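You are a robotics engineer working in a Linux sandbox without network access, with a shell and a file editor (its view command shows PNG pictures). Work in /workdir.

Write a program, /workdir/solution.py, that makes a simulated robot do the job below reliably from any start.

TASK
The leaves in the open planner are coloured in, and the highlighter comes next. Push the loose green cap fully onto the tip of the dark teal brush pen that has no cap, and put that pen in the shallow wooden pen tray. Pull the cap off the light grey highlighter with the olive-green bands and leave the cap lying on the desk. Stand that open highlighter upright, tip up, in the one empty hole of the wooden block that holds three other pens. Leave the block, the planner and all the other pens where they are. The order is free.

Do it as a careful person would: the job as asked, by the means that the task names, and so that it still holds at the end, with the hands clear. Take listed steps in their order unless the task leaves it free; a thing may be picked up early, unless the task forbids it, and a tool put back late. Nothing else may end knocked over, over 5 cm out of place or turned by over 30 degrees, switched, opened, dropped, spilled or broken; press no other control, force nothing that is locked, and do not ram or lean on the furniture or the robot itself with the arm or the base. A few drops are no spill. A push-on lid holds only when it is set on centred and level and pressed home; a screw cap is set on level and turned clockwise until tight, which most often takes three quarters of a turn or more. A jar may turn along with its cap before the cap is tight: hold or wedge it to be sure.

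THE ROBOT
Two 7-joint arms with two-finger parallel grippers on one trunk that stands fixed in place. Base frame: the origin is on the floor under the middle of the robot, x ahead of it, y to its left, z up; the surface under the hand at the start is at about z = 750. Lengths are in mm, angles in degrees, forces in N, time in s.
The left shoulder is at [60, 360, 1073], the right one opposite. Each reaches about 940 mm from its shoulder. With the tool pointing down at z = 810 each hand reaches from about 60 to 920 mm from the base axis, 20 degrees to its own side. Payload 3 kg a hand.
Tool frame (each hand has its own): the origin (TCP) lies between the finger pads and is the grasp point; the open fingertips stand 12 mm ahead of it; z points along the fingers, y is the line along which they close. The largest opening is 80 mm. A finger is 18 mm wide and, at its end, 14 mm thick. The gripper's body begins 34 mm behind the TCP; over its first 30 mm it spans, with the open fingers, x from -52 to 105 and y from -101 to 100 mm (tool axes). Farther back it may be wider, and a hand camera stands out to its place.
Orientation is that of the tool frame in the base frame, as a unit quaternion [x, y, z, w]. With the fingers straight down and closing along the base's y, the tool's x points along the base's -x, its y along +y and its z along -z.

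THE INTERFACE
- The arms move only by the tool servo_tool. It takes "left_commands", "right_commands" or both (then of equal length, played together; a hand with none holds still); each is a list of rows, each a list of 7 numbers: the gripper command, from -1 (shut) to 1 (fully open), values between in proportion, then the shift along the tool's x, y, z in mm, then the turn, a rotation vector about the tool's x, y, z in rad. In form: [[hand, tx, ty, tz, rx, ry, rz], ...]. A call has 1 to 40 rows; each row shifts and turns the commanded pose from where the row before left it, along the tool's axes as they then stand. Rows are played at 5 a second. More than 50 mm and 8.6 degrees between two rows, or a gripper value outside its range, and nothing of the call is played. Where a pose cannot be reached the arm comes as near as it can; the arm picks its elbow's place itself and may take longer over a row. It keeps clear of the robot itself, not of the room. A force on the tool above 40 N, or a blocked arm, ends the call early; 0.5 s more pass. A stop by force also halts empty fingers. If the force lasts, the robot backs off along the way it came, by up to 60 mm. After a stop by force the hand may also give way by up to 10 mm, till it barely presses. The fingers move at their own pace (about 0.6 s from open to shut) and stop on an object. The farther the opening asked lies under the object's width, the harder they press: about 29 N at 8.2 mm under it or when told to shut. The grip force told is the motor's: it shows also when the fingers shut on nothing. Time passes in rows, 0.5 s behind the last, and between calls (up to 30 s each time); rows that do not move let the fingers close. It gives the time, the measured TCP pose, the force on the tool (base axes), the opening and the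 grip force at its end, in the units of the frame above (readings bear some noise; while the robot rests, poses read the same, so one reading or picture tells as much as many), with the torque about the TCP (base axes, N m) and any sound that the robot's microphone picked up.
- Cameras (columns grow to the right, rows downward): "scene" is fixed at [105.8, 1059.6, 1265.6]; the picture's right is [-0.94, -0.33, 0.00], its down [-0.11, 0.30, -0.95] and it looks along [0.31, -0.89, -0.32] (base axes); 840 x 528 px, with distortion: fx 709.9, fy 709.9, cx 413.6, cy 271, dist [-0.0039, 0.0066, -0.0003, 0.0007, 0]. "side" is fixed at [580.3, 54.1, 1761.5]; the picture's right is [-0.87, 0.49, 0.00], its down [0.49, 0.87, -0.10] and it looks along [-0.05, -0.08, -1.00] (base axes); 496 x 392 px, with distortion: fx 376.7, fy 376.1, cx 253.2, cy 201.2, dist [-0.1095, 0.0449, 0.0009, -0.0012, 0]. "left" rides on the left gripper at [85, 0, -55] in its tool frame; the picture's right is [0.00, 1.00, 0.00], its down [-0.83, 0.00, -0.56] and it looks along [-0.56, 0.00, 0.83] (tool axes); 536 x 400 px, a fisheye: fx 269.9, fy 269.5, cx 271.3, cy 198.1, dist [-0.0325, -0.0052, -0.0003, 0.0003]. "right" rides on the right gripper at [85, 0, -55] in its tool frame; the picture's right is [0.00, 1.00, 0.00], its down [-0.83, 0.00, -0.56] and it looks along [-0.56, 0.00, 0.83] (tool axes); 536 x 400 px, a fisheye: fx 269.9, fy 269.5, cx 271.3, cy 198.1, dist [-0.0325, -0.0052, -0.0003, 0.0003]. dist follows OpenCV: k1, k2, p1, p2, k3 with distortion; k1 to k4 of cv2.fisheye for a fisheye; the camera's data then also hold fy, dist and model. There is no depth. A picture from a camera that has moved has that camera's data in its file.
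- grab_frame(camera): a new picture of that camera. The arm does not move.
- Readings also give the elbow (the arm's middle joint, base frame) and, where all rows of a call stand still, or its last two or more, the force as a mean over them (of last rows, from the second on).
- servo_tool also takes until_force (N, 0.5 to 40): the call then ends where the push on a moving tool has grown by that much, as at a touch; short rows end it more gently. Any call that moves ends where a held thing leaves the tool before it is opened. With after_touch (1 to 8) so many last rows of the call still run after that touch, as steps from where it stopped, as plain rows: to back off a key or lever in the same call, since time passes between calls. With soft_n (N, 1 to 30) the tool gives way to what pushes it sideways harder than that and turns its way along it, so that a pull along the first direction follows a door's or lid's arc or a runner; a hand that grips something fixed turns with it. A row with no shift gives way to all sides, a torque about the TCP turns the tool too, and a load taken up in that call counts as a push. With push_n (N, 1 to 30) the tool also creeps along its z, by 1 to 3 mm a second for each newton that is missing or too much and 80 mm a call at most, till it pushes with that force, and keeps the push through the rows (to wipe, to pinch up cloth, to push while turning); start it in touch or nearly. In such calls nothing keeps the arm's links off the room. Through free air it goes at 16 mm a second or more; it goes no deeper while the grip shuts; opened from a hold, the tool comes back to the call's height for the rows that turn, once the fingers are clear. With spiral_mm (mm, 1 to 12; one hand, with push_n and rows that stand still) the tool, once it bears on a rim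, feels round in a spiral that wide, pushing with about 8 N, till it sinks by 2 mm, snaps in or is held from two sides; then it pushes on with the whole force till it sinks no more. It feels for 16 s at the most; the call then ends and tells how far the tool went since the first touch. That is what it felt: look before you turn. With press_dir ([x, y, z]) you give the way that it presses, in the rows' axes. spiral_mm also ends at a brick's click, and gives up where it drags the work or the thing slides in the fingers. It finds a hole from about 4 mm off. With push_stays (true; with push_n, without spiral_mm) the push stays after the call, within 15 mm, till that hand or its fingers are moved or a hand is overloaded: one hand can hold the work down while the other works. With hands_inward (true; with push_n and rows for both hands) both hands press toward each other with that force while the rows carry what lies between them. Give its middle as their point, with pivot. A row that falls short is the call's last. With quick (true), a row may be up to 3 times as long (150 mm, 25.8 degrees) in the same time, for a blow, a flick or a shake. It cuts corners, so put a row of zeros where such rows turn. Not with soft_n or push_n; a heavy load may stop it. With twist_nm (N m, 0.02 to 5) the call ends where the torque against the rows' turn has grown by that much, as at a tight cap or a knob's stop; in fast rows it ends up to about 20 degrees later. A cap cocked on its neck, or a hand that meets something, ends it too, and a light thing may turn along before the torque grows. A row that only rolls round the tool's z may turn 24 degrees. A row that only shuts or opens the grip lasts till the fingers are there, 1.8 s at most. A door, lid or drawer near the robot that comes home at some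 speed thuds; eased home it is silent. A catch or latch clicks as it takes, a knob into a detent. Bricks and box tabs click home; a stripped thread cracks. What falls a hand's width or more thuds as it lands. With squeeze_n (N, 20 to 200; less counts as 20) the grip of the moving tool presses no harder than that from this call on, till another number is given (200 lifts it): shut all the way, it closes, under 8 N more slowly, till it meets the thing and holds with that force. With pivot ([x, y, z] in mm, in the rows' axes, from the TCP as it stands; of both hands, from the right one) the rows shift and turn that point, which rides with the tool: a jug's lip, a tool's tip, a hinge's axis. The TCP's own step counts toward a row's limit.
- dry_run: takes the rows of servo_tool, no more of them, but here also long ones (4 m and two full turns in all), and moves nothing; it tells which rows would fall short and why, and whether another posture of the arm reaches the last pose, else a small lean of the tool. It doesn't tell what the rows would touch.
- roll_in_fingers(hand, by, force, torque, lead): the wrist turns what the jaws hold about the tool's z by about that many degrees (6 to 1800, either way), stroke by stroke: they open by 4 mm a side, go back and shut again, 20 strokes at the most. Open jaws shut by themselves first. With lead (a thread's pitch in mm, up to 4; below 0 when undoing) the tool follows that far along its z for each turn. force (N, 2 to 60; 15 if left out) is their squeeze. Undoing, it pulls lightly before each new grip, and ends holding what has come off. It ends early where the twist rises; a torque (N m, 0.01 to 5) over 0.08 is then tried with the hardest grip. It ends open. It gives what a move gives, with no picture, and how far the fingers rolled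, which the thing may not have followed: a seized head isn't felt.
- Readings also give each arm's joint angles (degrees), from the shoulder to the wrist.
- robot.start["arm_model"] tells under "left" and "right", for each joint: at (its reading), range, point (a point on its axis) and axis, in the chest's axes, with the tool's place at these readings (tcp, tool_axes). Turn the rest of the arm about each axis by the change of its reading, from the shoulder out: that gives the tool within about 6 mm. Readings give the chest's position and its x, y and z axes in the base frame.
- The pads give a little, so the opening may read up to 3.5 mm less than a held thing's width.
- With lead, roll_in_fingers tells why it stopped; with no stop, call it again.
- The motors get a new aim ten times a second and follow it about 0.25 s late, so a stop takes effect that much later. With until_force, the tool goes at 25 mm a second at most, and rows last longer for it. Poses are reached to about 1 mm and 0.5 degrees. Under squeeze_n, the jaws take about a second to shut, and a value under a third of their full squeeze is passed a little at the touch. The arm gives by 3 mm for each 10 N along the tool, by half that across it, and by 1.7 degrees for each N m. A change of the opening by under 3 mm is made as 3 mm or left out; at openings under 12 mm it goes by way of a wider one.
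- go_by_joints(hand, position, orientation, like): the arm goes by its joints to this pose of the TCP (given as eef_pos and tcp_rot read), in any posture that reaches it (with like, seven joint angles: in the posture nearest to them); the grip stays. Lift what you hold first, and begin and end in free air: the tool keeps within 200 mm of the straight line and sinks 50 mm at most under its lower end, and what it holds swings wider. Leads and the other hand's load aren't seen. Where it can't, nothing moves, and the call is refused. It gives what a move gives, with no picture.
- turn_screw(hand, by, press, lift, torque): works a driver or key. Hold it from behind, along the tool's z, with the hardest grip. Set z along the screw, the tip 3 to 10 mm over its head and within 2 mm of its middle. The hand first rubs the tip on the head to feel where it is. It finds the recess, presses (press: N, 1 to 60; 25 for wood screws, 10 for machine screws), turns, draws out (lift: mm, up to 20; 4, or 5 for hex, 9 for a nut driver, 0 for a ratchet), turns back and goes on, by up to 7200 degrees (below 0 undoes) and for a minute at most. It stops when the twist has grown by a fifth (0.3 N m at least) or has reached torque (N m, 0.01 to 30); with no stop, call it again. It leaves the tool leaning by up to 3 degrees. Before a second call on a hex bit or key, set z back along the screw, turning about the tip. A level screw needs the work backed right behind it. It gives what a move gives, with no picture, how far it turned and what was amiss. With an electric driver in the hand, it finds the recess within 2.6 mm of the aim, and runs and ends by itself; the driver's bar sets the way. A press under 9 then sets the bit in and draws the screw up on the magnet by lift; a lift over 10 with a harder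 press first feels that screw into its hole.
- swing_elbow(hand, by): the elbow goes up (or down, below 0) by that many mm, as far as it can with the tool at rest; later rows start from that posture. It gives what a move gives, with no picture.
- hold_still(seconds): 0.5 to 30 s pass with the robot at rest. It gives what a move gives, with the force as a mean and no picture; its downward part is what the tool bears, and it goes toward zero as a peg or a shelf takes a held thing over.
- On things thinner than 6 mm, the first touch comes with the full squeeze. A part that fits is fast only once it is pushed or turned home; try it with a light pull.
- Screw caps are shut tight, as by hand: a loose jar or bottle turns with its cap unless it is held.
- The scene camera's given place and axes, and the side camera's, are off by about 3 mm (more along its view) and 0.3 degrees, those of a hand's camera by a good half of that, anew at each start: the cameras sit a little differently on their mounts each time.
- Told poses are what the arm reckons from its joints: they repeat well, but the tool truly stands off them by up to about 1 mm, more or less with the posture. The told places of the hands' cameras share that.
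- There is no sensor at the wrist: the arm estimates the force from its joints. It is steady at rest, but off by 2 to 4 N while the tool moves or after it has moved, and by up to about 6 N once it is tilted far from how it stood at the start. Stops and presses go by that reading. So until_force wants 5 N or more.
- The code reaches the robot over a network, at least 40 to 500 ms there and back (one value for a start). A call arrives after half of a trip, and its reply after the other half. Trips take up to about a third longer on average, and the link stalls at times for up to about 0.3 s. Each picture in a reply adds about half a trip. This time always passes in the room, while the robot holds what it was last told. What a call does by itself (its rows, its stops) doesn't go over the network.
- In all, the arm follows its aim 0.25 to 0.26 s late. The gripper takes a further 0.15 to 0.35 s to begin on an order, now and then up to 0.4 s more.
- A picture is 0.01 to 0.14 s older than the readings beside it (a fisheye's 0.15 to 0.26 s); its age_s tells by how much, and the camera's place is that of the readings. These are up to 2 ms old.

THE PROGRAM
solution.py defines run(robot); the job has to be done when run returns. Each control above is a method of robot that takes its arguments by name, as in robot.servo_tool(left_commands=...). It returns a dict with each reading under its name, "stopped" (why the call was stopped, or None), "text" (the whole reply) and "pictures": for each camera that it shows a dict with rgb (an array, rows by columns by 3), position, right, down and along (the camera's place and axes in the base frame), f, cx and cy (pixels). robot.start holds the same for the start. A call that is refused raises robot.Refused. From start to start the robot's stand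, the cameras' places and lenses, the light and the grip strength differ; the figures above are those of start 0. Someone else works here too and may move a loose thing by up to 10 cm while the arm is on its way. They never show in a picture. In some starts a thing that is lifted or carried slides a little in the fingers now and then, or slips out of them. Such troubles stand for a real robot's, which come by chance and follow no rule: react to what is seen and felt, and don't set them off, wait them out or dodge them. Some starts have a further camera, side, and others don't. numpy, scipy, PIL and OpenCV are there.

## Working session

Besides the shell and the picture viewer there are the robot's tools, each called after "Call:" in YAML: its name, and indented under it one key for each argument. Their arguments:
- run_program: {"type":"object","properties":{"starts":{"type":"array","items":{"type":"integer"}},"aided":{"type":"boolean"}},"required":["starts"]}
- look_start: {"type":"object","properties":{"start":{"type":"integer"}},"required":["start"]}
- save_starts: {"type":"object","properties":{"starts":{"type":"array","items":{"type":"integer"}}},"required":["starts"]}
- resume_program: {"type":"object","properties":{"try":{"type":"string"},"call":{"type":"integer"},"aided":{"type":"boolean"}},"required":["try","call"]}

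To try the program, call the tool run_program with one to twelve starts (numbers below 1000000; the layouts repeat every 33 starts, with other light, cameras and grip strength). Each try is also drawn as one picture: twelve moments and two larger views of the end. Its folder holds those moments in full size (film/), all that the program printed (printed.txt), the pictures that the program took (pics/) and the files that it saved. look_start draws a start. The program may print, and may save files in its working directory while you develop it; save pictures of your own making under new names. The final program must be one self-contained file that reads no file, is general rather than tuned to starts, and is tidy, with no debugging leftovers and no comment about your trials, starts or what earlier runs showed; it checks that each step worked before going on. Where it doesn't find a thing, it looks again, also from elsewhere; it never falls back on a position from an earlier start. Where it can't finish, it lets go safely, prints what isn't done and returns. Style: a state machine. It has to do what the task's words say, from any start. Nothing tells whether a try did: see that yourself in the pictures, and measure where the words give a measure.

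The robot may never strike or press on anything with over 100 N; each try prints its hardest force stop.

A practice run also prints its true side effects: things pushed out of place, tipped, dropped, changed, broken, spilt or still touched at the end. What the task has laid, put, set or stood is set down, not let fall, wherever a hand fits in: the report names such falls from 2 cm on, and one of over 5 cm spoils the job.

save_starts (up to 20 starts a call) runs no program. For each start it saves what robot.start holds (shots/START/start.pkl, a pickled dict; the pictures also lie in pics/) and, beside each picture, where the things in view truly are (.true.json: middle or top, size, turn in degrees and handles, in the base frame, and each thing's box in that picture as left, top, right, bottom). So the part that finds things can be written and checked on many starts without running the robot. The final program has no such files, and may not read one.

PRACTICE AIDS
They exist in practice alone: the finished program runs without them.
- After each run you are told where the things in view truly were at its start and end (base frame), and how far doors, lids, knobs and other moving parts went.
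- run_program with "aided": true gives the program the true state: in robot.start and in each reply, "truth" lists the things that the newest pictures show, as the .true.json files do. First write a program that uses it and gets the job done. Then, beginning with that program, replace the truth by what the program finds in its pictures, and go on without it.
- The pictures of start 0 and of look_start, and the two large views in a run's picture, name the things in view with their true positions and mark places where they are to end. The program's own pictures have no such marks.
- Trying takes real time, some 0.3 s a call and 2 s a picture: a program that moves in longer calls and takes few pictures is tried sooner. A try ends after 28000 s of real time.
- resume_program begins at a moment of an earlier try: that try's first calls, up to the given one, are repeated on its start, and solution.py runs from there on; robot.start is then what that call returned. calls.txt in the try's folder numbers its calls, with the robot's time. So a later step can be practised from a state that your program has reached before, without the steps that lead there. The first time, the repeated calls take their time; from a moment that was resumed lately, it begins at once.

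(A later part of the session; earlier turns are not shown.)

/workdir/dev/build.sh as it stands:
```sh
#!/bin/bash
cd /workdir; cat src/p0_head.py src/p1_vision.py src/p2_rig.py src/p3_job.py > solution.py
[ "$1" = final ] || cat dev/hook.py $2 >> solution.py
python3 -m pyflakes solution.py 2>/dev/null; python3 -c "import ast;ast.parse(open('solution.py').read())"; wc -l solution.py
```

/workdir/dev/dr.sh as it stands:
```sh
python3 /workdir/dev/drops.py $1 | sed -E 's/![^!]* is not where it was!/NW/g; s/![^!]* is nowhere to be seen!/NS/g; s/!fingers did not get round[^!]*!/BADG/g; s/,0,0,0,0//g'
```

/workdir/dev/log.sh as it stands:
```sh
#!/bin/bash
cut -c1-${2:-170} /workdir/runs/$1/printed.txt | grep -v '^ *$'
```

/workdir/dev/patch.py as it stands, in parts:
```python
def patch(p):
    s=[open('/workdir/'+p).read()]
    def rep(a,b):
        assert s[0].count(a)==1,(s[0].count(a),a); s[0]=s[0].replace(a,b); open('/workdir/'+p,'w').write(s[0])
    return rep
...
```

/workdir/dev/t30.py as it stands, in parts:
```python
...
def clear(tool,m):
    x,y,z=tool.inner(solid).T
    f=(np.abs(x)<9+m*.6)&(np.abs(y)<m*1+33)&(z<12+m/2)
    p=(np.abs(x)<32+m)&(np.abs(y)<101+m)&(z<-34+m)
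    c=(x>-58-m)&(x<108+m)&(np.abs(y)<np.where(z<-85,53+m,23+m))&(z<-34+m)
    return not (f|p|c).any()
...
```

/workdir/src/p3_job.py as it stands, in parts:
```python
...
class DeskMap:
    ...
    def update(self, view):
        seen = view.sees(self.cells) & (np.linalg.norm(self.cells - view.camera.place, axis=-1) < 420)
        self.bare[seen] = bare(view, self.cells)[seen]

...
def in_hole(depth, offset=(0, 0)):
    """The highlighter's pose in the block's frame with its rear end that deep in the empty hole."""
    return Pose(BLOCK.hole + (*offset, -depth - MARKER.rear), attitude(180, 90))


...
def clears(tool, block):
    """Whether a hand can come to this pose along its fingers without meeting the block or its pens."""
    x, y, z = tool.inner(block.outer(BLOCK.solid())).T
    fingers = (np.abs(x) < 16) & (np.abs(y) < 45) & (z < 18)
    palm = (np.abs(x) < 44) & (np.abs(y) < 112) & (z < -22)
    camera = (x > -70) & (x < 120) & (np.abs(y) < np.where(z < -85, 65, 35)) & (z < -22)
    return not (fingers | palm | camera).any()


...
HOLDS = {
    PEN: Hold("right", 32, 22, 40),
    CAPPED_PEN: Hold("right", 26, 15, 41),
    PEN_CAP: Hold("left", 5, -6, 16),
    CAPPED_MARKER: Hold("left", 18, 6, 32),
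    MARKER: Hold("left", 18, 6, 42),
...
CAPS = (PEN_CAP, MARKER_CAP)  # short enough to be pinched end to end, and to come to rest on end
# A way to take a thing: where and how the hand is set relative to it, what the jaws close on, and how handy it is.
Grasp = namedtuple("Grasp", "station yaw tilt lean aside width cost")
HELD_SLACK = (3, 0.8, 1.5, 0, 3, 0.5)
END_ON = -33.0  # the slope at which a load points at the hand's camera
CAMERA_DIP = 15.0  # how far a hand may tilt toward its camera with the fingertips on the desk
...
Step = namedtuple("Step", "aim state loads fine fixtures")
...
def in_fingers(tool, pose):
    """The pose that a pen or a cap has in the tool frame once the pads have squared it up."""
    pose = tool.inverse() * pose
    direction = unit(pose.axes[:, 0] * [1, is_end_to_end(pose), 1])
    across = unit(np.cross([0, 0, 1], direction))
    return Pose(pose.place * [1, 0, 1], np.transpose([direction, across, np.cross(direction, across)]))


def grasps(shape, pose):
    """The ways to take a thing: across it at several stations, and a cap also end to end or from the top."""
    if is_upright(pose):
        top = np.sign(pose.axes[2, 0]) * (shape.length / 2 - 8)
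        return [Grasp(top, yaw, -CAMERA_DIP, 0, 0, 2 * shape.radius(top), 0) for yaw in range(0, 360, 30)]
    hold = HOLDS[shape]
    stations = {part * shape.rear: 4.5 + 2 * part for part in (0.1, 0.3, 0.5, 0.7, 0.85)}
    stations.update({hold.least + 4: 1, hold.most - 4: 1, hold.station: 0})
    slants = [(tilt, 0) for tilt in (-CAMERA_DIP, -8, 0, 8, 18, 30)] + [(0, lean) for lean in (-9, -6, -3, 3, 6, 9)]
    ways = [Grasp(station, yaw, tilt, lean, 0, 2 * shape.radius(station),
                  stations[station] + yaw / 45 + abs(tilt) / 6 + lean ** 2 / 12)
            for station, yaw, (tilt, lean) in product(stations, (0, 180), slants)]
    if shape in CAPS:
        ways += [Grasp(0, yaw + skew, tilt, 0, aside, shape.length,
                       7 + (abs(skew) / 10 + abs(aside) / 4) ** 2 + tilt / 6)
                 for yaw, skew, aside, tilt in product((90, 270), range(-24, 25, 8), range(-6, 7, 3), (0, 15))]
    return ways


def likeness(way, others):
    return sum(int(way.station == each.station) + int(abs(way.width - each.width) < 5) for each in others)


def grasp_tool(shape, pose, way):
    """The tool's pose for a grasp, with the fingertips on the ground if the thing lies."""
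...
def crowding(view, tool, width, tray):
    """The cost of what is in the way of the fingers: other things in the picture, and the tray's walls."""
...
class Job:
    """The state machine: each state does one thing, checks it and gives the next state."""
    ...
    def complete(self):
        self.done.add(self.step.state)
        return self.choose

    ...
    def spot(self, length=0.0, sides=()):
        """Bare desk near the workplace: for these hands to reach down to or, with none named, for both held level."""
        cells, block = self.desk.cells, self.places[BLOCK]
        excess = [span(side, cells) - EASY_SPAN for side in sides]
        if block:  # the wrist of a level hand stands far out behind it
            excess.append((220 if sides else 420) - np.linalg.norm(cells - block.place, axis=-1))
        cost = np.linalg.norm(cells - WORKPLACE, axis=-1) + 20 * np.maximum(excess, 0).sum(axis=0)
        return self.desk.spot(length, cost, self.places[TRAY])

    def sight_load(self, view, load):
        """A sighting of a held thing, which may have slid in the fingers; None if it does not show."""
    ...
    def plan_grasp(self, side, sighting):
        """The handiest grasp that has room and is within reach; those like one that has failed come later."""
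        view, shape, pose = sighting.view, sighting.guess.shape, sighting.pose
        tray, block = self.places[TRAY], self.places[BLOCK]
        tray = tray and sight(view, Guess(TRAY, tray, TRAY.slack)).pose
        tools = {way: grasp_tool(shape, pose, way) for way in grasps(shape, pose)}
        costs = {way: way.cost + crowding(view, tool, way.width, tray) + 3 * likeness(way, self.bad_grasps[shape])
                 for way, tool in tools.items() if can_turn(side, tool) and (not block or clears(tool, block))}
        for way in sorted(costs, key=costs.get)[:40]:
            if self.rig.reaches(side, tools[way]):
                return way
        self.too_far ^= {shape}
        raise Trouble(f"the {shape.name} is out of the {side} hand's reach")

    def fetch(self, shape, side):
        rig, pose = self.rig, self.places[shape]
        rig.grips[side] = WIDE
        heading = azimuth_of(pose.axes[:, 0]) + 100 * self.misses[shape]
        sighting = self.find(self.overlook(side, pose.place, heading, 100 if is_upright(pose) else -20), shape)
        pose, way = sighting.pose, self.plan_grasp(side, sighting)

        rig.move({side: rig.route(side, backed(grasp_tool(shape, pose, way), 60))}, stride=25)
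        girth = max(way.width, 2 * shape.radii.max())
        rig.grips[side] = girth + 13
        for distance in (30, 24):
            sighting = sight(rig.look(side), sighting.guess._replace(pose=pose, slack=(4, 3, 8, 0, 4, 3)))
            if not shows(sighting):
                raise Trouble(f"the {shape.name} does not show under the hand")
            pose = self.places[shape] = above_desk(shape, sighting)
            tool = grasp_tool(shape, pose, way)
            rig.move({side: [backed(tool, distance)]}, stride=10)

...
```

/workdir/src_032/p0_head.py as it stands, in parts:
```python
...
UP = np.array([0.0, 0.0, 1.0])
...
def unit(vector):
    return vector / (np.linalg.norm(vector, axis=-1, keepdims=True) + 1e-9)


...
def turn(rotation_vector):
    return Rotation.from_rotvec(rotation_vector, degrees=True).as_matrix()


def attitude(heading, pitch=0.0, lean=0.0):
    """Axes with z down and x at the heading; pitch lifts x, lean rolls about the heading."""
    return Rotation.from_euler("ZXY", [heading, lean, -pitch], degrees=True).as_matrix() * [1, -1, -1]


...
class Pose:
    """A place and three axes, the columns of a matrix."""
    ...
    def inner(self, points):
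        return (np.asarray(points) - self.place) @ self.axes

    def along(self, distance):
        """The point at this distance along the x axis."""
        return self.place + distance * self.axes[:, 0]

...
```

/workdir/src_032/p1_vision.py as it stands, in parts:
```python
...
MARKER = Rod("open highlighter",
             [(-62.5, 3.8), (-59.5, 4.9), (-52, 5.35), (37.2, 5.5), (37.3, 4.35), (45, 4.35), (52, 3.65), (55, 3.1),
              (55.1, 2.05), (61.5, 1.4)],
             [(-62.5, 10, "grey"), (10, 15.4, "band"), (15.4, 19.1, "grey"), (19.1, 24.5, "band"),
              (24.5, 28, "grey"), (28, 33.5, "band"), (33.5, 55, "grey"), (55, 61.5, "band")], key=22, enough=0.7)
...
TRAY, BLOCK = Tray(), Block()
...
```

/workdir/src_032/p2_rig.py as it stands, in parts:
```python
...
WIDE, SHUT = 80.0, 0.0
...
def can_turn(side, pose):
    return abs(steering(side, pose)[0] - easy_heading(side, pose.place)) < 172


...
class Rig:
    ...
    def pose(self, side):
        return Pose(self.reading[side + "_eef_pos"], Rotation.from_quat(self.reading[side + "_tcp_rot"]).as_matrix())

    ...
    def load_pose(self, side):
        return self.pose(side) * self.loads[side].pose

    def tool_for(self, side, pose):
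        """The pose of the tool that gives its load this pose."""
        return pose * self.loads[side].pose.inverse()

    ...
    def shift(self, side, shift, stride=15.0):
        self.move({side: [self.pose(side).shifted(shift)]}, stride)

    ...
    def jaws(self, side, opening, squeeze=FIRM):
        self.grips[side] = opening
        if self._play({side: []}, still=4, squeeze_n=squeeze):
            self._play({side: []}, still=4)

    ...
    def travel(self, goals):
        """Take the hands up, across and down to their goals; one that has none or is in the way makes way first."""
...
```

View /workdir/view/a.png

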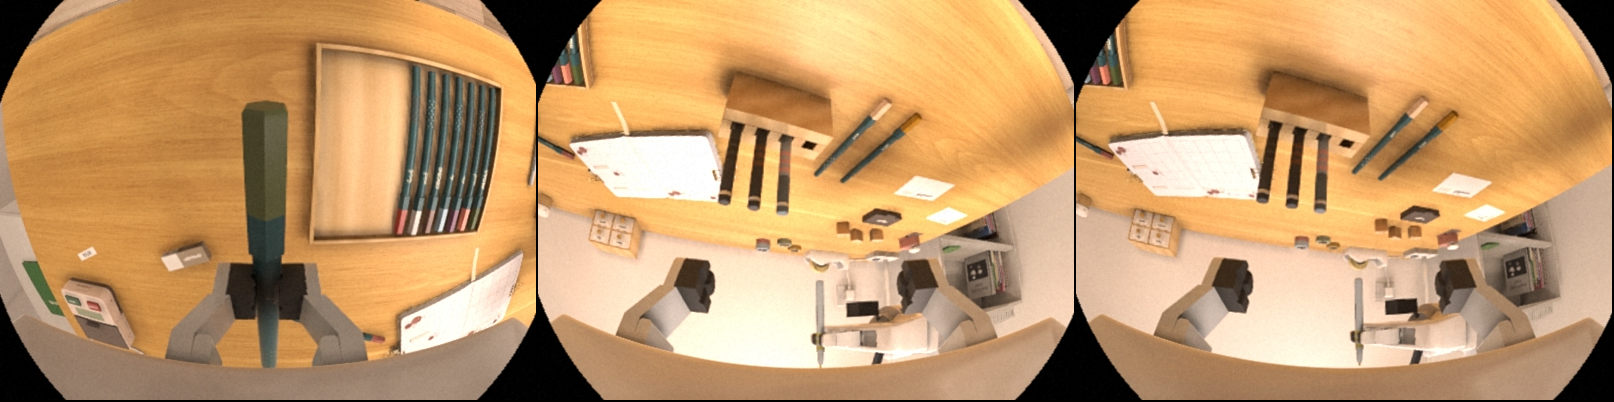

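```bash
cd /workdir && cat > /tmp/p.py <<'EOF'
exec(open('dev/patch.py').read())
rep=patch('src/p3_job.py')
rep('''    fingers = (np.abs(x) < 16) & (np.abs(y) < 45) & (z < 18)
    palm = (np.abs(x) < 44) & (np.abs(y) < 112) & (z < -22)
    camera = (x > -70) & (x < 120) & (np.abs(y) < np.where(z < -85, 65, 35)) & (z < -22)
    return not (fingers | palm | camera).any()
''','''    fingers = (np.abs(x) < 14) & (np.abs(y) < 42) & (z < 16)
    palm = (np.abs(x) < 39) & (np.abs(y) < 108) & (z < -27)
    camera = (x > -65) & (x < 115) & (np.abs(y) < np.where(z < -85, 62, 32)) & (z < -27)
    return not (fingers | palm | camera).any()


def runs_into(shape, pose, block):
    """Whether the axis of a pen with this pose passes through the block."""
    points = block.inner([pose.along(station) for station in np.linspace(shape.rear, shape.front, 20)])
    return ((np.abs(points[:, :2]) < BLOCK.half).all(axis=1) & (points[:, 2] < BLOCK.top)).any()
''')
rep('''# A way to take a thing: where and how the hand is set relative to it, what the jaws close on, and how handy it is.
Grasp = namedtuple("Grasp", "station yaw tilt lean aside width cost")
''','''# A way to take a thing: where and how the hand is set relative to it, what the jaws close on, how handy it is,
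# and how much wider the jaws have to gape where they come down askew.
Grasp = namedtuple("Grasp", "station yaw tilt lean aside width cost gape", defaults=[0.0])
LAST_RESORT = 100.0  # the cost of a grasp that swings a pen round as the jaws shut
''')
rep('''    across = unit(np.cross([0, 0, 1], direction))
    return Pose(pose.place * [1, 0, 1], np.transpose([direction, across, np.cross(direction, across)]))
''','''    across, station = unit(np.cross([0, 0, 1], direction)), pose.inner(np.zeros(3))[0]
    return Pose((pose.along(station) - station * direction) * [1, 0, 1],
                np.transpose([direction, across, np.cross(direction, across)]))
''')
rep('''    stations.update({hold.least + 4: 1, hold.most - 4: 1, hold.station: 0})
    slants = [(tilt, 0) for tilt in (-CAMERA_DIP, -8, 0, 8, 18, 30)] + [(0, lean) for lean in (-9, -6, -3, 3, 6, 9)]
''','''    stations.update({0.78 * shape.front: 12, hold.least + 4: 1, hold.most - 4: 1, hold.station: 0})
    slants = [(tilt, 0) for tilt in (-CAMERA_DIP, -8, 0, 8, 18, 30)] + [(0, lean) for lean in (-9, -6, -3, 3, 6, 9)]
''')
rep('''            for station, yaw, (tilt, lean) in product(stations, (0, 180), slants)]
''','''            for station, yaw, (tilt, lean) in product(stations, (0, 180), slants)]
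    ways += [way._replace(yaw=way.yaw + skew, cost=way.cost + LAST_RESORT + abs(skew) / 3, gape=0.4 * abs(skew))
             for way in ways if not way.lean for skew in (-30, -15, 15, 30)]
''')
rep('''        costs = {way: way.cost + crowding(view, tool, way.width, tray) + 3 * likeness(way, self.bad_grasps[shape])
                 for way, tool in tools.items() if can_turn(side, tool) and (not block or clears(tool, block))}
''','''        if block:
            tools = {way: tool for way, tool in tools.items()
                     if clears(tool, block) and not runs_into(shape, tool * in_fingers(tool, pose), block)}
        costs = {way: way.cost + crowding(view, tool, way.width + way.gape, tray)
                 + 3 * likeness(way, self.bad_grasps[shape]) for way, tool in tools.items() if can_turn(side, tool)}
''')
rep('''        girth = max(way.width, 2 * shape.radii.max())
''','''        girth = max(way.width, 2 * shape.radii.max()) + way.gape
''')
EOF
python3 /tmp/p.py; awk 'length>120' src/*.py; cat > dev/t31.py <<'EOF'
exec(open('/workdir/dev/t0.py').read())
B=Pose((520,167,750),turn(90*UP)); rng=np.random.default_rng(0)
shape=MARKER
def best(pose):
    t=time.time()
    tools={way:grasp_tool(shape,pose,way) for way in grasps(shape,pose)}
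    tools = {way: tool for way, tool in tools.items() if clears(tool, B) and not runs_into(shape, tool * in_fingers(tool, pose), B) and can_turn('left',tool)}
    return sorted(tools,key=lambda w:w.cost)[:3], len(tools), time.time()-t
print(best(Pose((583,120,755.5),attitude(-120))))
print(best(Pose((418,50,755.5),attitude(180))))
for yaw in (0,30,90,114):
    p=Pose((583,120,755.5),attitude(-120)); t=grasp_tool(MARKER,p,Grasp(48,yaw,0,0,0,11,0)); q=in_fingers(t,p); print(q.place,q.axes[:,0])
EOF
python3 dev/t31.py
```

```text
([Grasp(station=np.float64(47.97), yaw=150, tilt=30, lean=0, aside=0, width=np.float64(8.106), cost=131.0, gape=12.0)], 1, 0.14858531951904297)
([Grasp(station=18, yaw=0, tilt=0, lean=0, aside=0, width=np.float64(10.93542600896861), cost=0.0, gape=0.0), Grasp(station=18, yaw=0, tilt=0, lean=-3, aside=0, width=np.float64(10.93542600896861), cost=0.75, gape=0.0), Grasp(station=18, yaw=0, tilt=0, lean=3, aside=0, width=np.float64(10.93542600896861), cost=0.75, gape=0.0)], 413, 0.21999669075012207)
[-48.     0.     7.95] [1. 0. 0.]
[-48.     0.     7.95] [ 1. -0.  0.]
[0.   0.   7.95] [ 0. -1.  0.]
[19.52  0.    7.95] [-0.41 -0.91  0.  ]
```

```bash
cd /workdir && cat > dev/toss2.py <<'EOF'


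# ======================= development: let the open highlighter fall by the block again and again, to practise taking it
_SHAPE, _MOST = MARKER, 7
STEPS = (STEPS[3], STEPS[4], Step("practise", "toss", (_SHAPE,), True, (BLOCK,)), STEPS[5], STEPS[-1])
_rng = [None]; _drops = [0]
def _toss(self):
    rig, rng, side = self.rig, _rng[0], HOLDS[_SHAPE].side
    if _drops[0] >= _MOST:
        return self.complete()
    block = self.places[BLOCK]
    kind = rng.choice(["up", "flat"])
    if kind == "up":
        tool = rig.tool_for(side, block * in_hole(-rng.uniform(10, 60), (rng.uniform(0, 12), rng.uniform(-25, 25))))
    else:
        for _ in range(999):
            az = rng.choice([0, 180]) + rng.normal(0, 25)
            tool = rig.tool_for(side, block * Pose((rng.uniform(-50, 60), rng.choice([-1, 1]) * rng.uniform(38, 70), 125), attitude(az)))
            if can_turn(side, tool) and clears(tool, block) and np.abs(block.inner([(tool * rig.loads[side].pose).along(s) for s in (-62, 62)])[:, 1]).min() > 22: break
    rig.travel({side: tool})
    _drops[0] += 1
    print("DROPPED", kind, "from", rig.load_pose(side).place.round(), "troubles before", sum(self.troubles.values()))
    self.troubles.clear(); self.misses.clear(); self.bad_grasps.clear()
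    rig.jaws(side, 22); rig.shift(side, 70 * UP); rig.jaws(side, SHUT)
Job.toss = _toss
_init0 = Job.__init__
def _init(self, robot):
    _init0(self, robot)
    _rng[0] = np.random.default_rng(int(np.asarray(robot.start["pictures"]["left"]["rgb"]).sum()))
Job.__init__ = _init
EOF
dev/build.sh dev dev/toss2.py; cat dev/drops.py
```

```text
1629 solution.py
import sys,re,glob
for d in sorted(glob.glob('/workdir/runs/%s_start*'%sys.argv[1]),key=lambda d:int(d.split('start')[1])):
    L=open(d+'/printed.txt').read().splitlines(); print('==',d.split('/')[-1],L[-1][:90] if L else '')
    out='';first=False
    for l in L:
        if l.startswith('DROPPED'):
            if out: print('  ',out)
            out=re.sub(r'\s+',' ',l[8:].split('troubles')[0]); first=True; continue
        if not out: continue
        m=re.match(r' *[\d.]+ c\d+ (SURVEY|PUT_DOWN|FETCH) ?(.*)',l)
        if m: out+=' '+m[1][0]+(m[2].split()[-1][0] if m[1]!='SURVEY' else '')
        m=re.match(r'    scan v(\d+). (.*?) +([\d.]+)/[\d.]+ \[(.*?)\]',l)
        if m and first and 'tray' not in l: out+=' (v%s %s @%s)'%(m[1],m[3],','.join(str(round(float(x))) for x in m[4].split())); first=False
        if l.startswith('Trouble') and 'lost its' not in l: out+=' !'+l.split(': ',1)[1][4:48]+'!'
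        if 'STOP' in l and 'left the tool' not in l: out+=' STOP'
        if 'GRASP' in l: out+=' g'+','.join(str(round(x)) for x in eval(l.split('GRASP')[1])[:5])
        if 'Traceback' in l: out+=' TRACEBACK'
    print('  ',out)
```

Call:
run_program:
  starts: [7,8,9,10]
  aided: true

```text
start 7: the program ran to its end; ended at 620 s after 211 calls; force stops 0; side effects: none; picture: runs/034_start7/film.png
truly, at the start (base frame, mm): sage brush pen middle [768.0, -154.0, 767.0], turned 13.0 degrees; pen tray top [450.0, -200.0, 755.0], turned -90.0 degrees; olive highlighter middle [418.0, 50.0, 756.0], turned -90.0 degrees; marker stand's hole top [520.0, 206.0, 754.0], turned 90.0 degrees; blush highlighter cap middle [521.0, 180.0, 872.0], turned 180.0 degrees; sepia fineliner cap middle [521.0, 154.0, 872.0], turned 180.0 degrees; black fineliner cap middle [521.0, 128.0, 872.0], turned 180.0 degrees; blush highlighter middle [520.0, 180.0, 816.0], turned 180.0 degrees; sepia fineliner middle [520.0, 154.0, 816.0], turned 180.0 degrees; sand brush pen middle [561.0, 280.0, 755.0], turned 90.0 degrees; black fineliner middle [520.0, 128.0, 816.0], turned 180.0 degrees; ochre brush pen middle [561.0, 330.0, 755.0], turned 90.0 degrees; marker stand middle [520.0, 167.0, 779.0], turned 90.0 degrees; sand pen cap middle [485.0, 280.0, 756.0], turned 90.0 degrees; ochre pen cap middle [485.0, 330.0, 756.0], turned 90.0 degrees; binder clip lever middle [701.0, 131.0, 765.0], turned to 32.9 degrees (shut 0.0, open 67.0)
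truly, at the end (base frame, mm): sage brush pen middle [768.0, -154.0, 767.0], turned 13.0 degrees; pen tray top [450.0, -200.0, 755.0], turned -90.0 degrees; olive highlighter middle [569.0, 170.0, 756.0], turned -177.0 degrees; marker stand's hole top [520.0, 206.0, 754.0], turned 90.0 degrees; blush highlighter cap middle [521.0, 180.0, 872.0], turned 180.0 degrees; sepia fineliner cap middle [521.0, 154.0, 872.0], turned 180.0 degrees; black fineliner cap middle [521.0, 128.0, 872.0], turned 180.0 degrees; blush highlighter middle [520.0, 180.0, 816.0], turned 180.0 degrees; sepia fineliner middle [520.0, 154.0, 816.0], turned 180.0 degrees; black fineliner middle [520.0, 128.0, 816.0], turned 180.0 degrees; marker stand middle [520.0, 167.0, 779.0], turned 90.0 degrees; olive highlighter cap middle [642.0, -256.0, 755.0], turned 90.0 degrees; rose brush pen middle [717.0, -267.0, 755.0], turned 154.0 degrees; sand brush pen middle [561.0, 280.0, 755.0], turned 90.0 degrees; sand pen cap middle [485.0, 280.0, 756.0], turned 90.0 degrees; binder clip lever middle [701.0, 131.0, 765.0], turned to 32.8 degrees (shut 0.0, open 67.0)
truly, parts that move: binder clip lever turns from 0 (shut) to 67 (open) degrees: 32.9 at the start, 32.8 to 32.9 on the way, 32.8 at the end; binder clip lever turns from 0 (shut) to 67 (open) degrees: 32.9 at the start, 32.9 to 32.9 on the way, 32.9 at the end; binder clip lever turns from 0 (shut) to 68 (open) degrees: 31.4 at the start, 31.4 to 31.4 on the way, 31.4 at the end; planner cover turns from 0 (shut) to 180 (open) degrees: 177.9 at the start, 177.9 to 177.9 on the way, 177.9 at the end; binder clip lever turns from 0 (shut) to 68 (open) degrees: 31.4 at the start, 31.4 to 31.4 on the way, 31.4 at the end; label printer's power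 key slides from 0 (shut) to 2 (open) mm: -0 at the start, -0 to -0 on the way, -0 at the end; print key slides from 0 (shut) to 2 (open) mm: -0 at the start, -0 to -0 on the way, -0 at the end; cassette flap turns from 0 (shut) to 110 (open) degrees: -0 at the start, -0 to -0 on the way, -0 at the end
                                                                                                                                                                                                                                                                                                                                                                                                                                                                                                                                                                                                                                                                                                                                                                                                                                                                                                                                                                                                                                                                                                                                                                                                                                                                                                                                                                                                                                                                                                                                                                                                                                                                                                                                                                                                                                                                                                                                                                                                                                                                                                                                                                                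                                                                                                                                                                                                                                                                                                                                         
END 619.5 c211 {'toss': 20, 'stand': 20} ['lay_cap', 'uncap', 'withdraw']

start 8: the program ran to its end; ended at 527 s after 213 calls; force stops 0; side effects: highlighter olive is still touched; picture: runs/034_start8/film.png
truly, at the start (base frame, mm): sage brush pen middle [768.0, -104.0, 767.0], turned 13.0 degrees; pen tray top [450.0, -150.0, 755.0], turned -90.0 degrees; olive highlighter middle [418.0, 100.0, 756.0], turned -90.0 degrees; marker stand's hole top [520.0, 256.0, 754.0], turned 90.0 degrees; blush highlighter cap middle [521.0, 230.0, 872.0], turned 180.0 degrees; sepia fineliner cap middle [521.0, 204.0, 872.0], turned 180.0 degrees; black fineliner cap middle [521.0, 178.0, 872.0], turned 180.0 degrees; blush highlighter middle [520.0, 230.0, 816.0], turned 180.0 degrees; sepia fineliner middle [520.0, 204.0, 816.0], turned 180.0 degrees; black fineliner middle [520.0, 178.0, 816.0], turned 180.0 degrees; marker stand middle [520.0, 217.0, 779.0], turned 90.0 degrees; sand pen cap middle [485.0, 330.0, 756.0], turned 90.0 degrees; sand brush pen middle [561.0, 330.0, 755.0], turned 90.0 degrees; ochre pen cap middle [485.0, 380.0, 756.0], turned 90.0 degrees; ochre brush pen middle [561.0, 380.0, 755.0], turned 90.0 degrees; brick pen cap middle [520.0, -167.0, 761.0], turned -90.0 degrees
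truly, at the end (base frame, mm): sage brush pen middle [768.0, -104.0, 767.0], turned 13.0 degrees; pen tray top [450.0, -150.0, 755.0], turned -90.0 degrees; olive highlighter middle [668.0, 78.0, 918.0], turned 134.0 degrees; marker stand's hole top [520.0, 256.0, 754.0], turned 90.0 degrees; label printer's power key middle [666.0, -584.0, 788.0], slid to -0.0 (shut 0.0, open 2.0); sage pen cap middle [670.0, 48.0, 767.0], turned 151.0 degrees; left calendar page middle [727.0, 116.0, 762.0], its own corners [[609.0, 146.0, 764.0], [653.0, 16.0, 759.0], [847.0, 84.0, 759.0], [799.0, 214.0, 764.0]], 100% lying open; planner cover middle [726.0, 118.0, 757.0], turned to 177.9 degrees (shut 0.0, open 180.0); binder clip lever middle [701.0, 181.0, 765.0], turned to 32.9 degrees (shut 0.0, open 67.0); black fineliner cap middle [521.0, 178.0, 872.0], turned 180.0 degrees; print key middle [666.0, -632.0, 788.0], slid to -0.0 (shut 0.0, open 2.0); wire binder clip middle [698.0, 192.0, 752.0], turned 107.0 degrees; label printer middle [710.0, -610.0, 768.0], turned -90.0 degrees; cassette flap middle [740.0, -610.0, 785.0], turned to -0.0 degrees (shut 0.0, open 110.0); sepia fineliner cap middle [521.0, 204.0, 872.0], turned 180.0 degrees; eraser middle [580.0, -420.0, 756.0], turned -70.0 degrees
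truly, parts that move: binder clip lever turns from 0 (shut) to 67 (open) degrees: 32.9 at the start, 32.9 to 32.9 on the way, 32.9 at the end; planner cover turns from 0 (shut) to 180 (open) degrees: 177.9 at the start, 177.9 to 177.9 on the way, 177.9 at the end; binder clip lever turns from 0 (shut) to 68 (open) degrees: 31.4 at the start, 31.4 to 31.4 on the way, 31.4 at the end; binder clip lever turns from 0 (shut) to 67 (open) degrees: 32.9 at the start, 32.9 to 32.9 on the way, 32.9 at the end; label printer's power key slides from 0 (shut) to 2 (open) mm: -0 at the start, -0 to -0 on the way, -0 at the end; print key slides from 0 (shut) to 2 (open) mm: -0 at the start, -0 to -0 on the way, -0 at the end; cassette flap turns from 0 (shut) to 110 (open) degrees: -0 at the start, -0 to -0 on the way, -0 at the end
                                                                                                                                                                                                                                                                                                                                                                                                                                                                                                                                                                                                                                                                                                                                                                                                                                                                                                                                                                                                                                                                                                                                                                                                                                                                                                                                                                                                                                                                                                                                                                                                                              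                                                                                                                                                                                                                                                                                                                                                                                                                                                                                                                                                                                                                                                                                                                                                                                                                                                                                       
END 527.1 c213 {'toss': 21, 'stand': 20, 'withdraw': 20} ['lay_cap', 'uncap']

start 9: the program ran to its end; ended at 157 s after 59 calls; force stops 0; side effects: none; picture: runs/034_start9/film.png
truly, at the start (base frame, mm): sage brush pen middle [818.0, -104.0, 767.0], turned 13.0 degrees; pen tray top [500.0, -150.0, 755.0], turned -90.0 degrees; olive highlighter middle [468.0, 100.0, 756.0], turned -90.0 degrees; marker stand's hole top [570.0, 256.0, 754.0], turned 90.0 degrees; blush highlighter cap middle [571.0, 230.0, 872.0], turned 180.0 degrees; sepia fineliner cap middle [571.0, 204.0, 872.0], turned 180.0 degrees; black fineliner cap middle [571.0, 178.0, 872.0], turned 180.0 degrees; brick brush pen middle [494.0, -167.0, 760.0], turned -90.0 degrees; mist brush pen middle [496.0, -147.0, 760.0], turned -90.0 degrees; cocoa brush pen middle [495.0, -126.0, 760.0], turned -90.0 degrees; pen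 tray middle [500.0, -150.0, 758.0], turned -90.0 degrees; brick pen cap middle [570.0, -167.0, 761.0], turned -90.0 degrees; sky brush pen middle [494.0, -106.0, 760.0], turned -90.0 degrees; mist pen cap middle [572.0, -147.0, 761.0], turned -90.0 degrees; cocoa pen cap middle [571.0, -126.0, 761.0], turned -90.0 degrees; plum brush pen middle [496.0, -85.0, 760.0], turned -90.0 degrees
truly, at the end (base frame, mm): sage brush pen middle [818.0, -104.0, 767.0], turned 13.0 degrees; pen tray top [500.0, -150.0, 755.0], turned -90.0 degrees; olive highlighter middle [560.0, 257.0, 870.0], turned -2.0 degrees; marker stand's hole top [570.0, 256.0, 754.0], turned 90.0 degrees; olive highlighter cap middle [649.0, -246.0, 755.0], turned -170.0 degrees; swatch card middle [660.0, 550.0, 750.0], its own corners [[616.0, 597.0, 750.0], [631.0, 493.0, 750.0], [704.0, 503.0, 750.0], [689.0, 607.0, 750.0]], 100% lying open; rose brush pen middle [767.0, -217.0, 755.0], turned 154.0 degrees; brick pen cap middle [570.0, -167.0, 761.0], turned -90.0 degrees; eraser middle [630.0, -420.0, 756.0], turned -70.0 degrees; mist pen cap middle [572.0, -147.0, 761.0], turned -90.0 degrees; cocoa pen cap middle [571.0, -126.0, 761.0], turned -90.0 degrees; ochre brush pen middle [611.0, 380.0, 755.0], turned 90.0 degrees; sky pen cap middle [570.0, -106.0, 761.0], turned -90.0 degrees; brick brush pen middle [494.0, -167.0, 760.0], turned -90.0 degrees; rose pen cap middle [801.0, -149.0, 756.0], turned 154.0 degrees; pen tray middle [500.0, -150.0, 758.0], turned -90.0 degrees
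truly, parts that move: binder clip lever turns from 0 (shut) to 67 (open) degrees: 32.9 at the start, 32.9 to 32.9 on the way, 32.9 at the end; planner cover turns from 0 (shut) to 180 (open) degrees: 177.9 at the start, 177.9 to 177.9 on the way, 177.9 at the end; label printer's power key slides from 0 (shut) to 2 (open) mm: -0 at the start, -0 to -0 on the way, -0 at the end; ink pad lid turns from 0 (shut) to 175 (open) degrees: -0 at the start, -0 to -0 on the way, -0 at the end
                                                                                                                                                                                                                                                                                                                                                                                                                                                                                                                                                                                                                                                                                                                                                                                                                                                                                                                                                                                                                                                                                                                                                                                                                                                                                                                                                                                                                                                                                                                                                                                                                                                                                                                                                                                                                                                                                                                                                                                      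                                                                                                                                                                                                                                                                                                                                                                                                                                                                                                                                 
END 156.6 c59 {'toss': 2} ['lay_cap', 'stand', 'toss', 'uncap', 'withdraw']

start 10: the program ran to its end; ended at 1823 s after 645 calls; force stops 0; side effects: none; picture: runs/034_start10/film.png
truly, at the start (base frame, mm): sage brush pen middle [768.0, -154.0, 767.0], turned 13.0 degrees; pen tray top [450.0, -200.0, 755.0], turned -90.0 degrees; olive highlighter middle [418.0, 50.0, 756.0], turned -90.0 degrees; marker stand's hole top [520.0, 206.0, 754.0], turned 90.0 degrees; blush highlighter cap middle [521.0, 180.0, 872.0], turned 180.0 degrees; sepia fineliner cap middle [521.0, 154.0, 872.0], turned 180.0 degrees; black fineliner cap middle [521.0, 128.0, 872.0], turned 180.0 degrees; brick brush pen middle [444.0, -217.0, 760.0], turned -90.0 degrees; mist brush pen middle [446.0, -197.0, 760.0], turned -90.0 degrees; brick pen cap middle [520.0, -217.0, 761.0], turned -90.0 degrees; pen tray middle [450.0, -200.0, 758.0], turned -90.0 degrees; cocoa brush pen middle [445.0, -176.0, 760.0], turned -90.0 degrees; mist pen cap middle [522.0, -197.0, 761.0], turned -90.0 degrees; cocoa pen cap middle [521.0, -176.0, 761.0], turned -90.0 degrees; sky brush pen middle [444.0, -156.0, 760.0], turned -90.0 degrees; sky pen cap middle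 [520.0, -156.0, 761.0], turned -90.0 degrees
truly, at the end (base frame, mm): sage brush pen middle [768.0, -154.0, 767.0], turned 13.0 degrees; pen tray top [450.0, -200.0, 755.0], turned -90.0 degrees; olive highlighter middle [489.0, 211.0, 812.0], turned -3.0 degrees; marker stand's hole top [520.0, 206.0, 754.0], turned 90.0 degrees; sepia fineliner cap middle [521.0, 154.0, 872.0], turned 180.0 degrees; blush highlighter cap middle [521.0, 180.0, 872.0], turned 180.0 degrees; black fineliner cap middle [521.0, 128.0, 872.0], turned 180.0 degrees; sepia fineliner middle [520.0, 154.0, 816.0], turned 180.0 degrees; blush highlighter middle [520.0, 180.0, 816.0], turned 180.0 degrees; black fineliner middle [520.0, 128.0, 816.0], turned 180.0 degrees; marker stand middle [520.0, 167.0, 779.0], turned 90.0 degrees; sand pen cap middle [485.0, 280.0, 756.0], turned 90.0 degrees; sand brush pen middle [561.0, 280.0, 755.0], turned 90.0 degrees; eraser middle [580.0, -470.0, 756.0], turned -70.0 degrees; ochre pen cap middle [485.0, 330.0, 756.0], turned 90.0 degrees; rose brush pen middle [717.0, -267.0, 755.0], turned 154.0 degrees
truly, parts that move: binder clip lever turns from 0 (shut) to 67 (open) degrees: 32.9 at the start, 32.9 to 32.9 on the way, 32.9 at the end; binder clip lever turns from 0 (shut) to 68 (open) degrees: 31.4 at the start, 31.4 to 31.4 on the way, 31.4 at the end; planner cover turns from 0 (shut) to 180 (open) degrees: 177.9 at the start, 177.9 to 177.9 on the way, 177.9 at the end; binder clip lever turns from 0 (shut) to 67 (open) degrees: 32.9 at the start, 32.9 to 32.9 on the way, 32.9 at the end; binder clip lever turns from 0 (shut) to 68 (open) degrees: 31.4 at the start, 31.4 to 31.4 on the way, 31.4 at the end; ink pad lid turns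 from 0 (shut) to 175 (open) degrees: -0 at the start, -0 to -0 on the way, -0 at the end; label printer's power key slides from 0 (shut) to 2 (open) mm: -0 at the start, -0 to -0 on the way, -0 at the end
                                                                                                                                                                                                                                                                                                                                                                                                                                                                                                                                                                                                                                                                                                                                                                                                                                                                                                                                                                                                                                                                                                                                                                                                                                                                                                                                                                                                                                                                                                                                                                                                                                                                                                                                                                                                                                                                                                                                                                                                                                                                                                                                                                                                                                                                                  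                                                                                                                                                                                                                                      
END 1822.5 c645 {'toss': 20, 'stand': 20} ['lay_cap', 'uncap', 'withdraw']
```

```bash
cd /workdir && dev/dr.sh 034 | cut -c1-700; echo; dev/log.sh 034_start9 200 | sed -n '/DROPPED/,$p' | head -40; echo; dev/log.sh 034_start8 260 | grep -v "^    scan\|^    see\|^    scaC" | tail -120 | head -70
```

```text
== 034_start7 END 619.5 c211 {'toss': 20, 'stand': 20} ['lay_cap', 'uncap', 'withdraw']
   flat from [469. 200. 875.]  Fl (v16 0.78 @468,201,753) g-53,0,30,0,0 Pl !rm cannot go where it was sent! Pl !rm cannot go where it was sent! Pl !rm cannot go where it was sent! Fl g10
   flat from [569. 162. 874.]  Fl (v30 0.80 @570,169,753) !open highlighter is out of the left hand's r! Fr !open highlighter is out of the right hand's ! Fl !open highlighter is out of the left hand's r! Fr !open highlighter is out of the right hand's ! Fl !open highlighter is out of the left hand's r! Fr !open highlighter is out of the right hand's ! Fl !open highlighter is out of the left hand's r! Fr !open highlighter is out of the right hand's ! Fl !open highlighter is out of the left hand's r! Fr !open highlighter is out of the right hand's ! Fl !open highlighter is out of the left hand's r! Fr !open highlighter is out of the right hand's ! Fl !open highlighter is out of the left hand'
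== 034_start8 END 527.1 c213 {'toss': 21, 'stand': 20, 'withdraw': 20} ['lay_cap', 'uncap']
   flat from [473. 273. 874.]  Fl (v16 0.90 @465,266,755) g38,180,18,0,0 Pl !rm cannot go where it was sent! Pl !rm cannot go where it was sent! Pl !rm cannot go where it was sent! Pl !rm cannot go where it was sent! Pl !rm cannot go where it was sent! Pl !rm cannot go where it was sent! Pl !rm cannot go where it was sent! Pl !rm cannot go where it was sent! Pl !rm cannot go where it was sent! Pl !rm cannot go where it was sent! Pl !rm cannot go where it was sent! Pl !rm cannot go where it was sent! Pl !rm cannot go where it was sent! Pl !rm cannot go where it was sent! Pl !rm cannot go where it was sent! Pl !rm cannot go where it was sent! Pl !rm cannot go where it was sent! Pl !rm cannot g
== 034_start9 END 156.6 c59 {'toss': 2} ['lay_cap', 'stand', 'toss', 'uncap', 'withdraw']
   up from [559. 258. 886.]  Fl (v16 0.63 @714,170,760) NW
== 034_start10 END 1822.5 c645 {'toss': 20, 'stand': 20} ['lay_cap', 'uncap', 'withdraw']
   up from [496. 210. 918.]  Fl NW S NS S (v33 0.62 @735,152,765) NS S NS S NS S Fl NW S NS S NS S Fl NW S NS S NS S Fl NW S NS S NS S Fl NW S NS S NS S Fl NW S NS S NS S Fl NW S NS S NS S Fl NW S NS S NS S Fl NW S NS S NS S Fl NW S NS S NS S Fl NW S NS S NS S Fl NW S NS S NS S Fl NW

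DROPPED up from [559. 258. 886.] troubles before 0
    116.5 c46 jaws left 22 22.0 0.0
Trouble while trying to practise: the left hand has lost its load
120.9 c48 RECOVER
    122.6 c49 jaws left 13 12.9 0.0
125.5 c50 FETCH open highlighter left
    scan v16l open highlighter  0.63/1.0 [713.6 170.  760. ] az20 el2 o0.8 err[ 153.6  -87.  -110. ]
    see  v16l open highlighter  0.13/1.0 [560.  256.3 752.4] az33 el4 o0.5 err[   0.    -0.7 -117.6]
Trouble while trying to practise: the open highlighter is not where it was
136.7 c53 RECOVER
136.7 c53 LOOK_IN_HOLE
    see  v17r open highlighter  0.58/1.0 [568.6 257.9 811.6] az-167 el85 o0.9 err[  8.6   0.9 -58.4]
149.4 c56 LOOK_IN_HOLE
    see  v18r open highlighter  0.56/1.0 [565.  256.3 814.1] az52 el88 o0.9 err[  5.   -0.7 -55.9]
151.6 c58 WITHDRAW
    156.6 c59 MOVE ERR right [ 650. -280.  940.] [2.6 0.7 0.7] 0.4 [11.5, 17.4, -3.9, 115.9, 1.4, 46.6, 51.6]
END 156.6 c59 {'toss': 2} ['lay_cap', 'stand', 'toss', 'uncap', 'withdraw']

       SHORT left hand out of reach, approached as far as the arm can: row 9 (row 9: the arm is stretched; short by 22.0 mm and 0.0 degrees)
Trouble while trying to stand the highlighter in the block: an arm cannot go where it was sent
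330.4 c132 RECOVER
334.6 c133 PUT_DOWN left
    spot 0.0 [ 589. -199.  750.] az180 el0
    fuse open highlighter [32.4  0.4 20.7] az-180 el-17  err[ 0.2  0.1 -0.1]
    spot 124.0 [ 634. -151.  750.] az140 el0
       SHORT left hand out of reach, approached as far as the arm can: row 9 (row 9: the arm is stretched; short by 23.0 mm and 0.0 degrees)
Trouble while trying to stand the highlighter in the block: an arm cannot go where it was sent
342.2 c137 RECOVER
346.5 c138 PUT_DOWN left
    spot 0.0 [ 589. -199.  750.] az180 el0
    fuse open highlighter [32.4  0.4 20.7] az-180 el-17  err[ 0.2  0.6 -0.3]
    spot 124.0 [ 634. -151.  750.] az140 el0
       SHORT left hand out of reach, approached as far as the arm can: row 9 (row 9: the arm is stretched; short by 25.0 mm and 0.0 degrees)
Trouble while trying to stand the highlighter in the block: an arm cannot go where it was sent
354.1 c142 RECOVER
358.4 c143 PUT_DOWN left
    spot 0.0 [ 589. -199.  750.] az180 el0
    fuse open highlighter [32.2  0.4 20.8] az-180 el-16  err[0.4 0.1 0. ]
    spot 124.0 [ 634. -151.  750.] az140 el0
       SHORT left hand out of reach, approached as far as the arm can: row 9 (row 9: the arm is stretched; short by 21.0 mm and 0.0 degrees)
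Trouble while trying to stand the highlighter in the block: an arm cannot go where it was sent
365.9 c147 RECOVER
370.2 c148 PUT_DOWN left
    spot 0.0 [ 589. -199.  750.] az180 el0
    fuse open highlighter [32.2  0.4 20.8] az-180 el-17  err[-0.1  0.2 -0.1]
    spot 124.0 [ 634. -151.  750.] az140 el0
       SHORT left hand out of reach, approached as far as the arm can: row 9 (row 9: the arm is stretched; short by 23.0 mm and 0.0 degrees)
Trouble while trying to stand the highlighter in the block: an arm cannot go where it was sent
378.0 c152 RECOVER
382.2 c153 PUT_DOWN left
    spot 0.0 [ 589. -199.  750.] az180 el0
    fuse open highlighter [32.1  0.4 20.9] az-180 el-16  err[ 0.4  0.8 -0.1]
    spot 124.0 [ 634. -151.  750.] az140 el0
       SHORT left hand out of reach, approached as far as the arm can: row 9 (row 9: the arm is stretched; short by 23.0 mm and 0.0 degrees)
Trouble while trying to stand the highlighter in the block: an arm cannot go where it was sent
390.0 c157 RECOVER
394.3 c158 PUT_DOWN left
    spot 0.0 [ 589. -199.  750.] az180 el0
    fuse open highlighter [32.   0.4 20.9] az-180 el-16  err[ 0.5  0.9 -0.5]
    spot 124.0 [ 634. -151.  750.] az140 el0
       SHORT left hand out of reach, approached as far as the arm can: row 9 (row 9: the arm is stretched; short by 21.0 mm and 0.0 degrees)
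Trouble while trying to stand the highlighter in the block: an arm cannot go where it was sent
402.1 c162 RECOVER
406.4 c163 PUT_DOWN left
    spot 0.0 [ 589. -199.  750.] az180 el0
    fuse open highlighter [31.9  0.4 21. ] az180 el-16  err[0.7 0.4 0.1]
    spot 124.0 [ 634. -151.  750.] az140 el0
       SHORT left hand out of reach, approached as far as the arm can: row 9 (row 9: the arm is stretched; short by 23.0 mm and 0.0 degrees)
Trouble while trying to take the hands clear: an arm cannot go where it was sent
414.1 c167 RECOVER
418.4 c168 PUT_DOWN left
    spot 0.0 [ 589. -199.  750.] az180 el0
    fuse open highlighter [31.9  0.3 21. ] az180 el-17  err[-0.3  1.  -0.3]
    spot 124.0 [ 634. -151.  750.] az140 el0
       SHORT left hand out of reach, approached as far as the arm can: row 9 (row 9: the arm is stretched; short by 21.0 mm and 0.0 degrees)
Trouble while trying to take the hands clear: an arm cannot go where it was sent
426.1 c172 RECOVER
430.3 c173 PUT_DOWN left
    spot 0.0 [ 589. -199.  750.] az180 el0
    fuse open highlighter [31.8  0.3 21.1] az179 el-16  err[ 0.2  0.9 -0.1]
    spot 124.0 [ 634. -151.  750.] az140 el0
       SHORT left hand out of reach, approached as far as the arm can: row 9 (row 9: the arm is stretched; short by 21.0 mm and 0.0 degrees)
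Trouble while trying to take the hands clear: an arm cannot go where it was sent
437.9 c177 RECOVER
442.2 c178 PUT_DOWN left
    spot 0.0 [ 589. -199.  750.] az180 el0
    445.5 c179 MOVE ERR left [ 605.4 -135.9  940. ] [ 1.2 -0.1  2.3] 0.6 [39.4, 49.8, 1.2, 60.3, 7.4, 79.2, 38.7]
    fuse open highlighter [31.8  0.3 21.1] az180 el-17  err[ 0.1 -0.1 -0.5]
```

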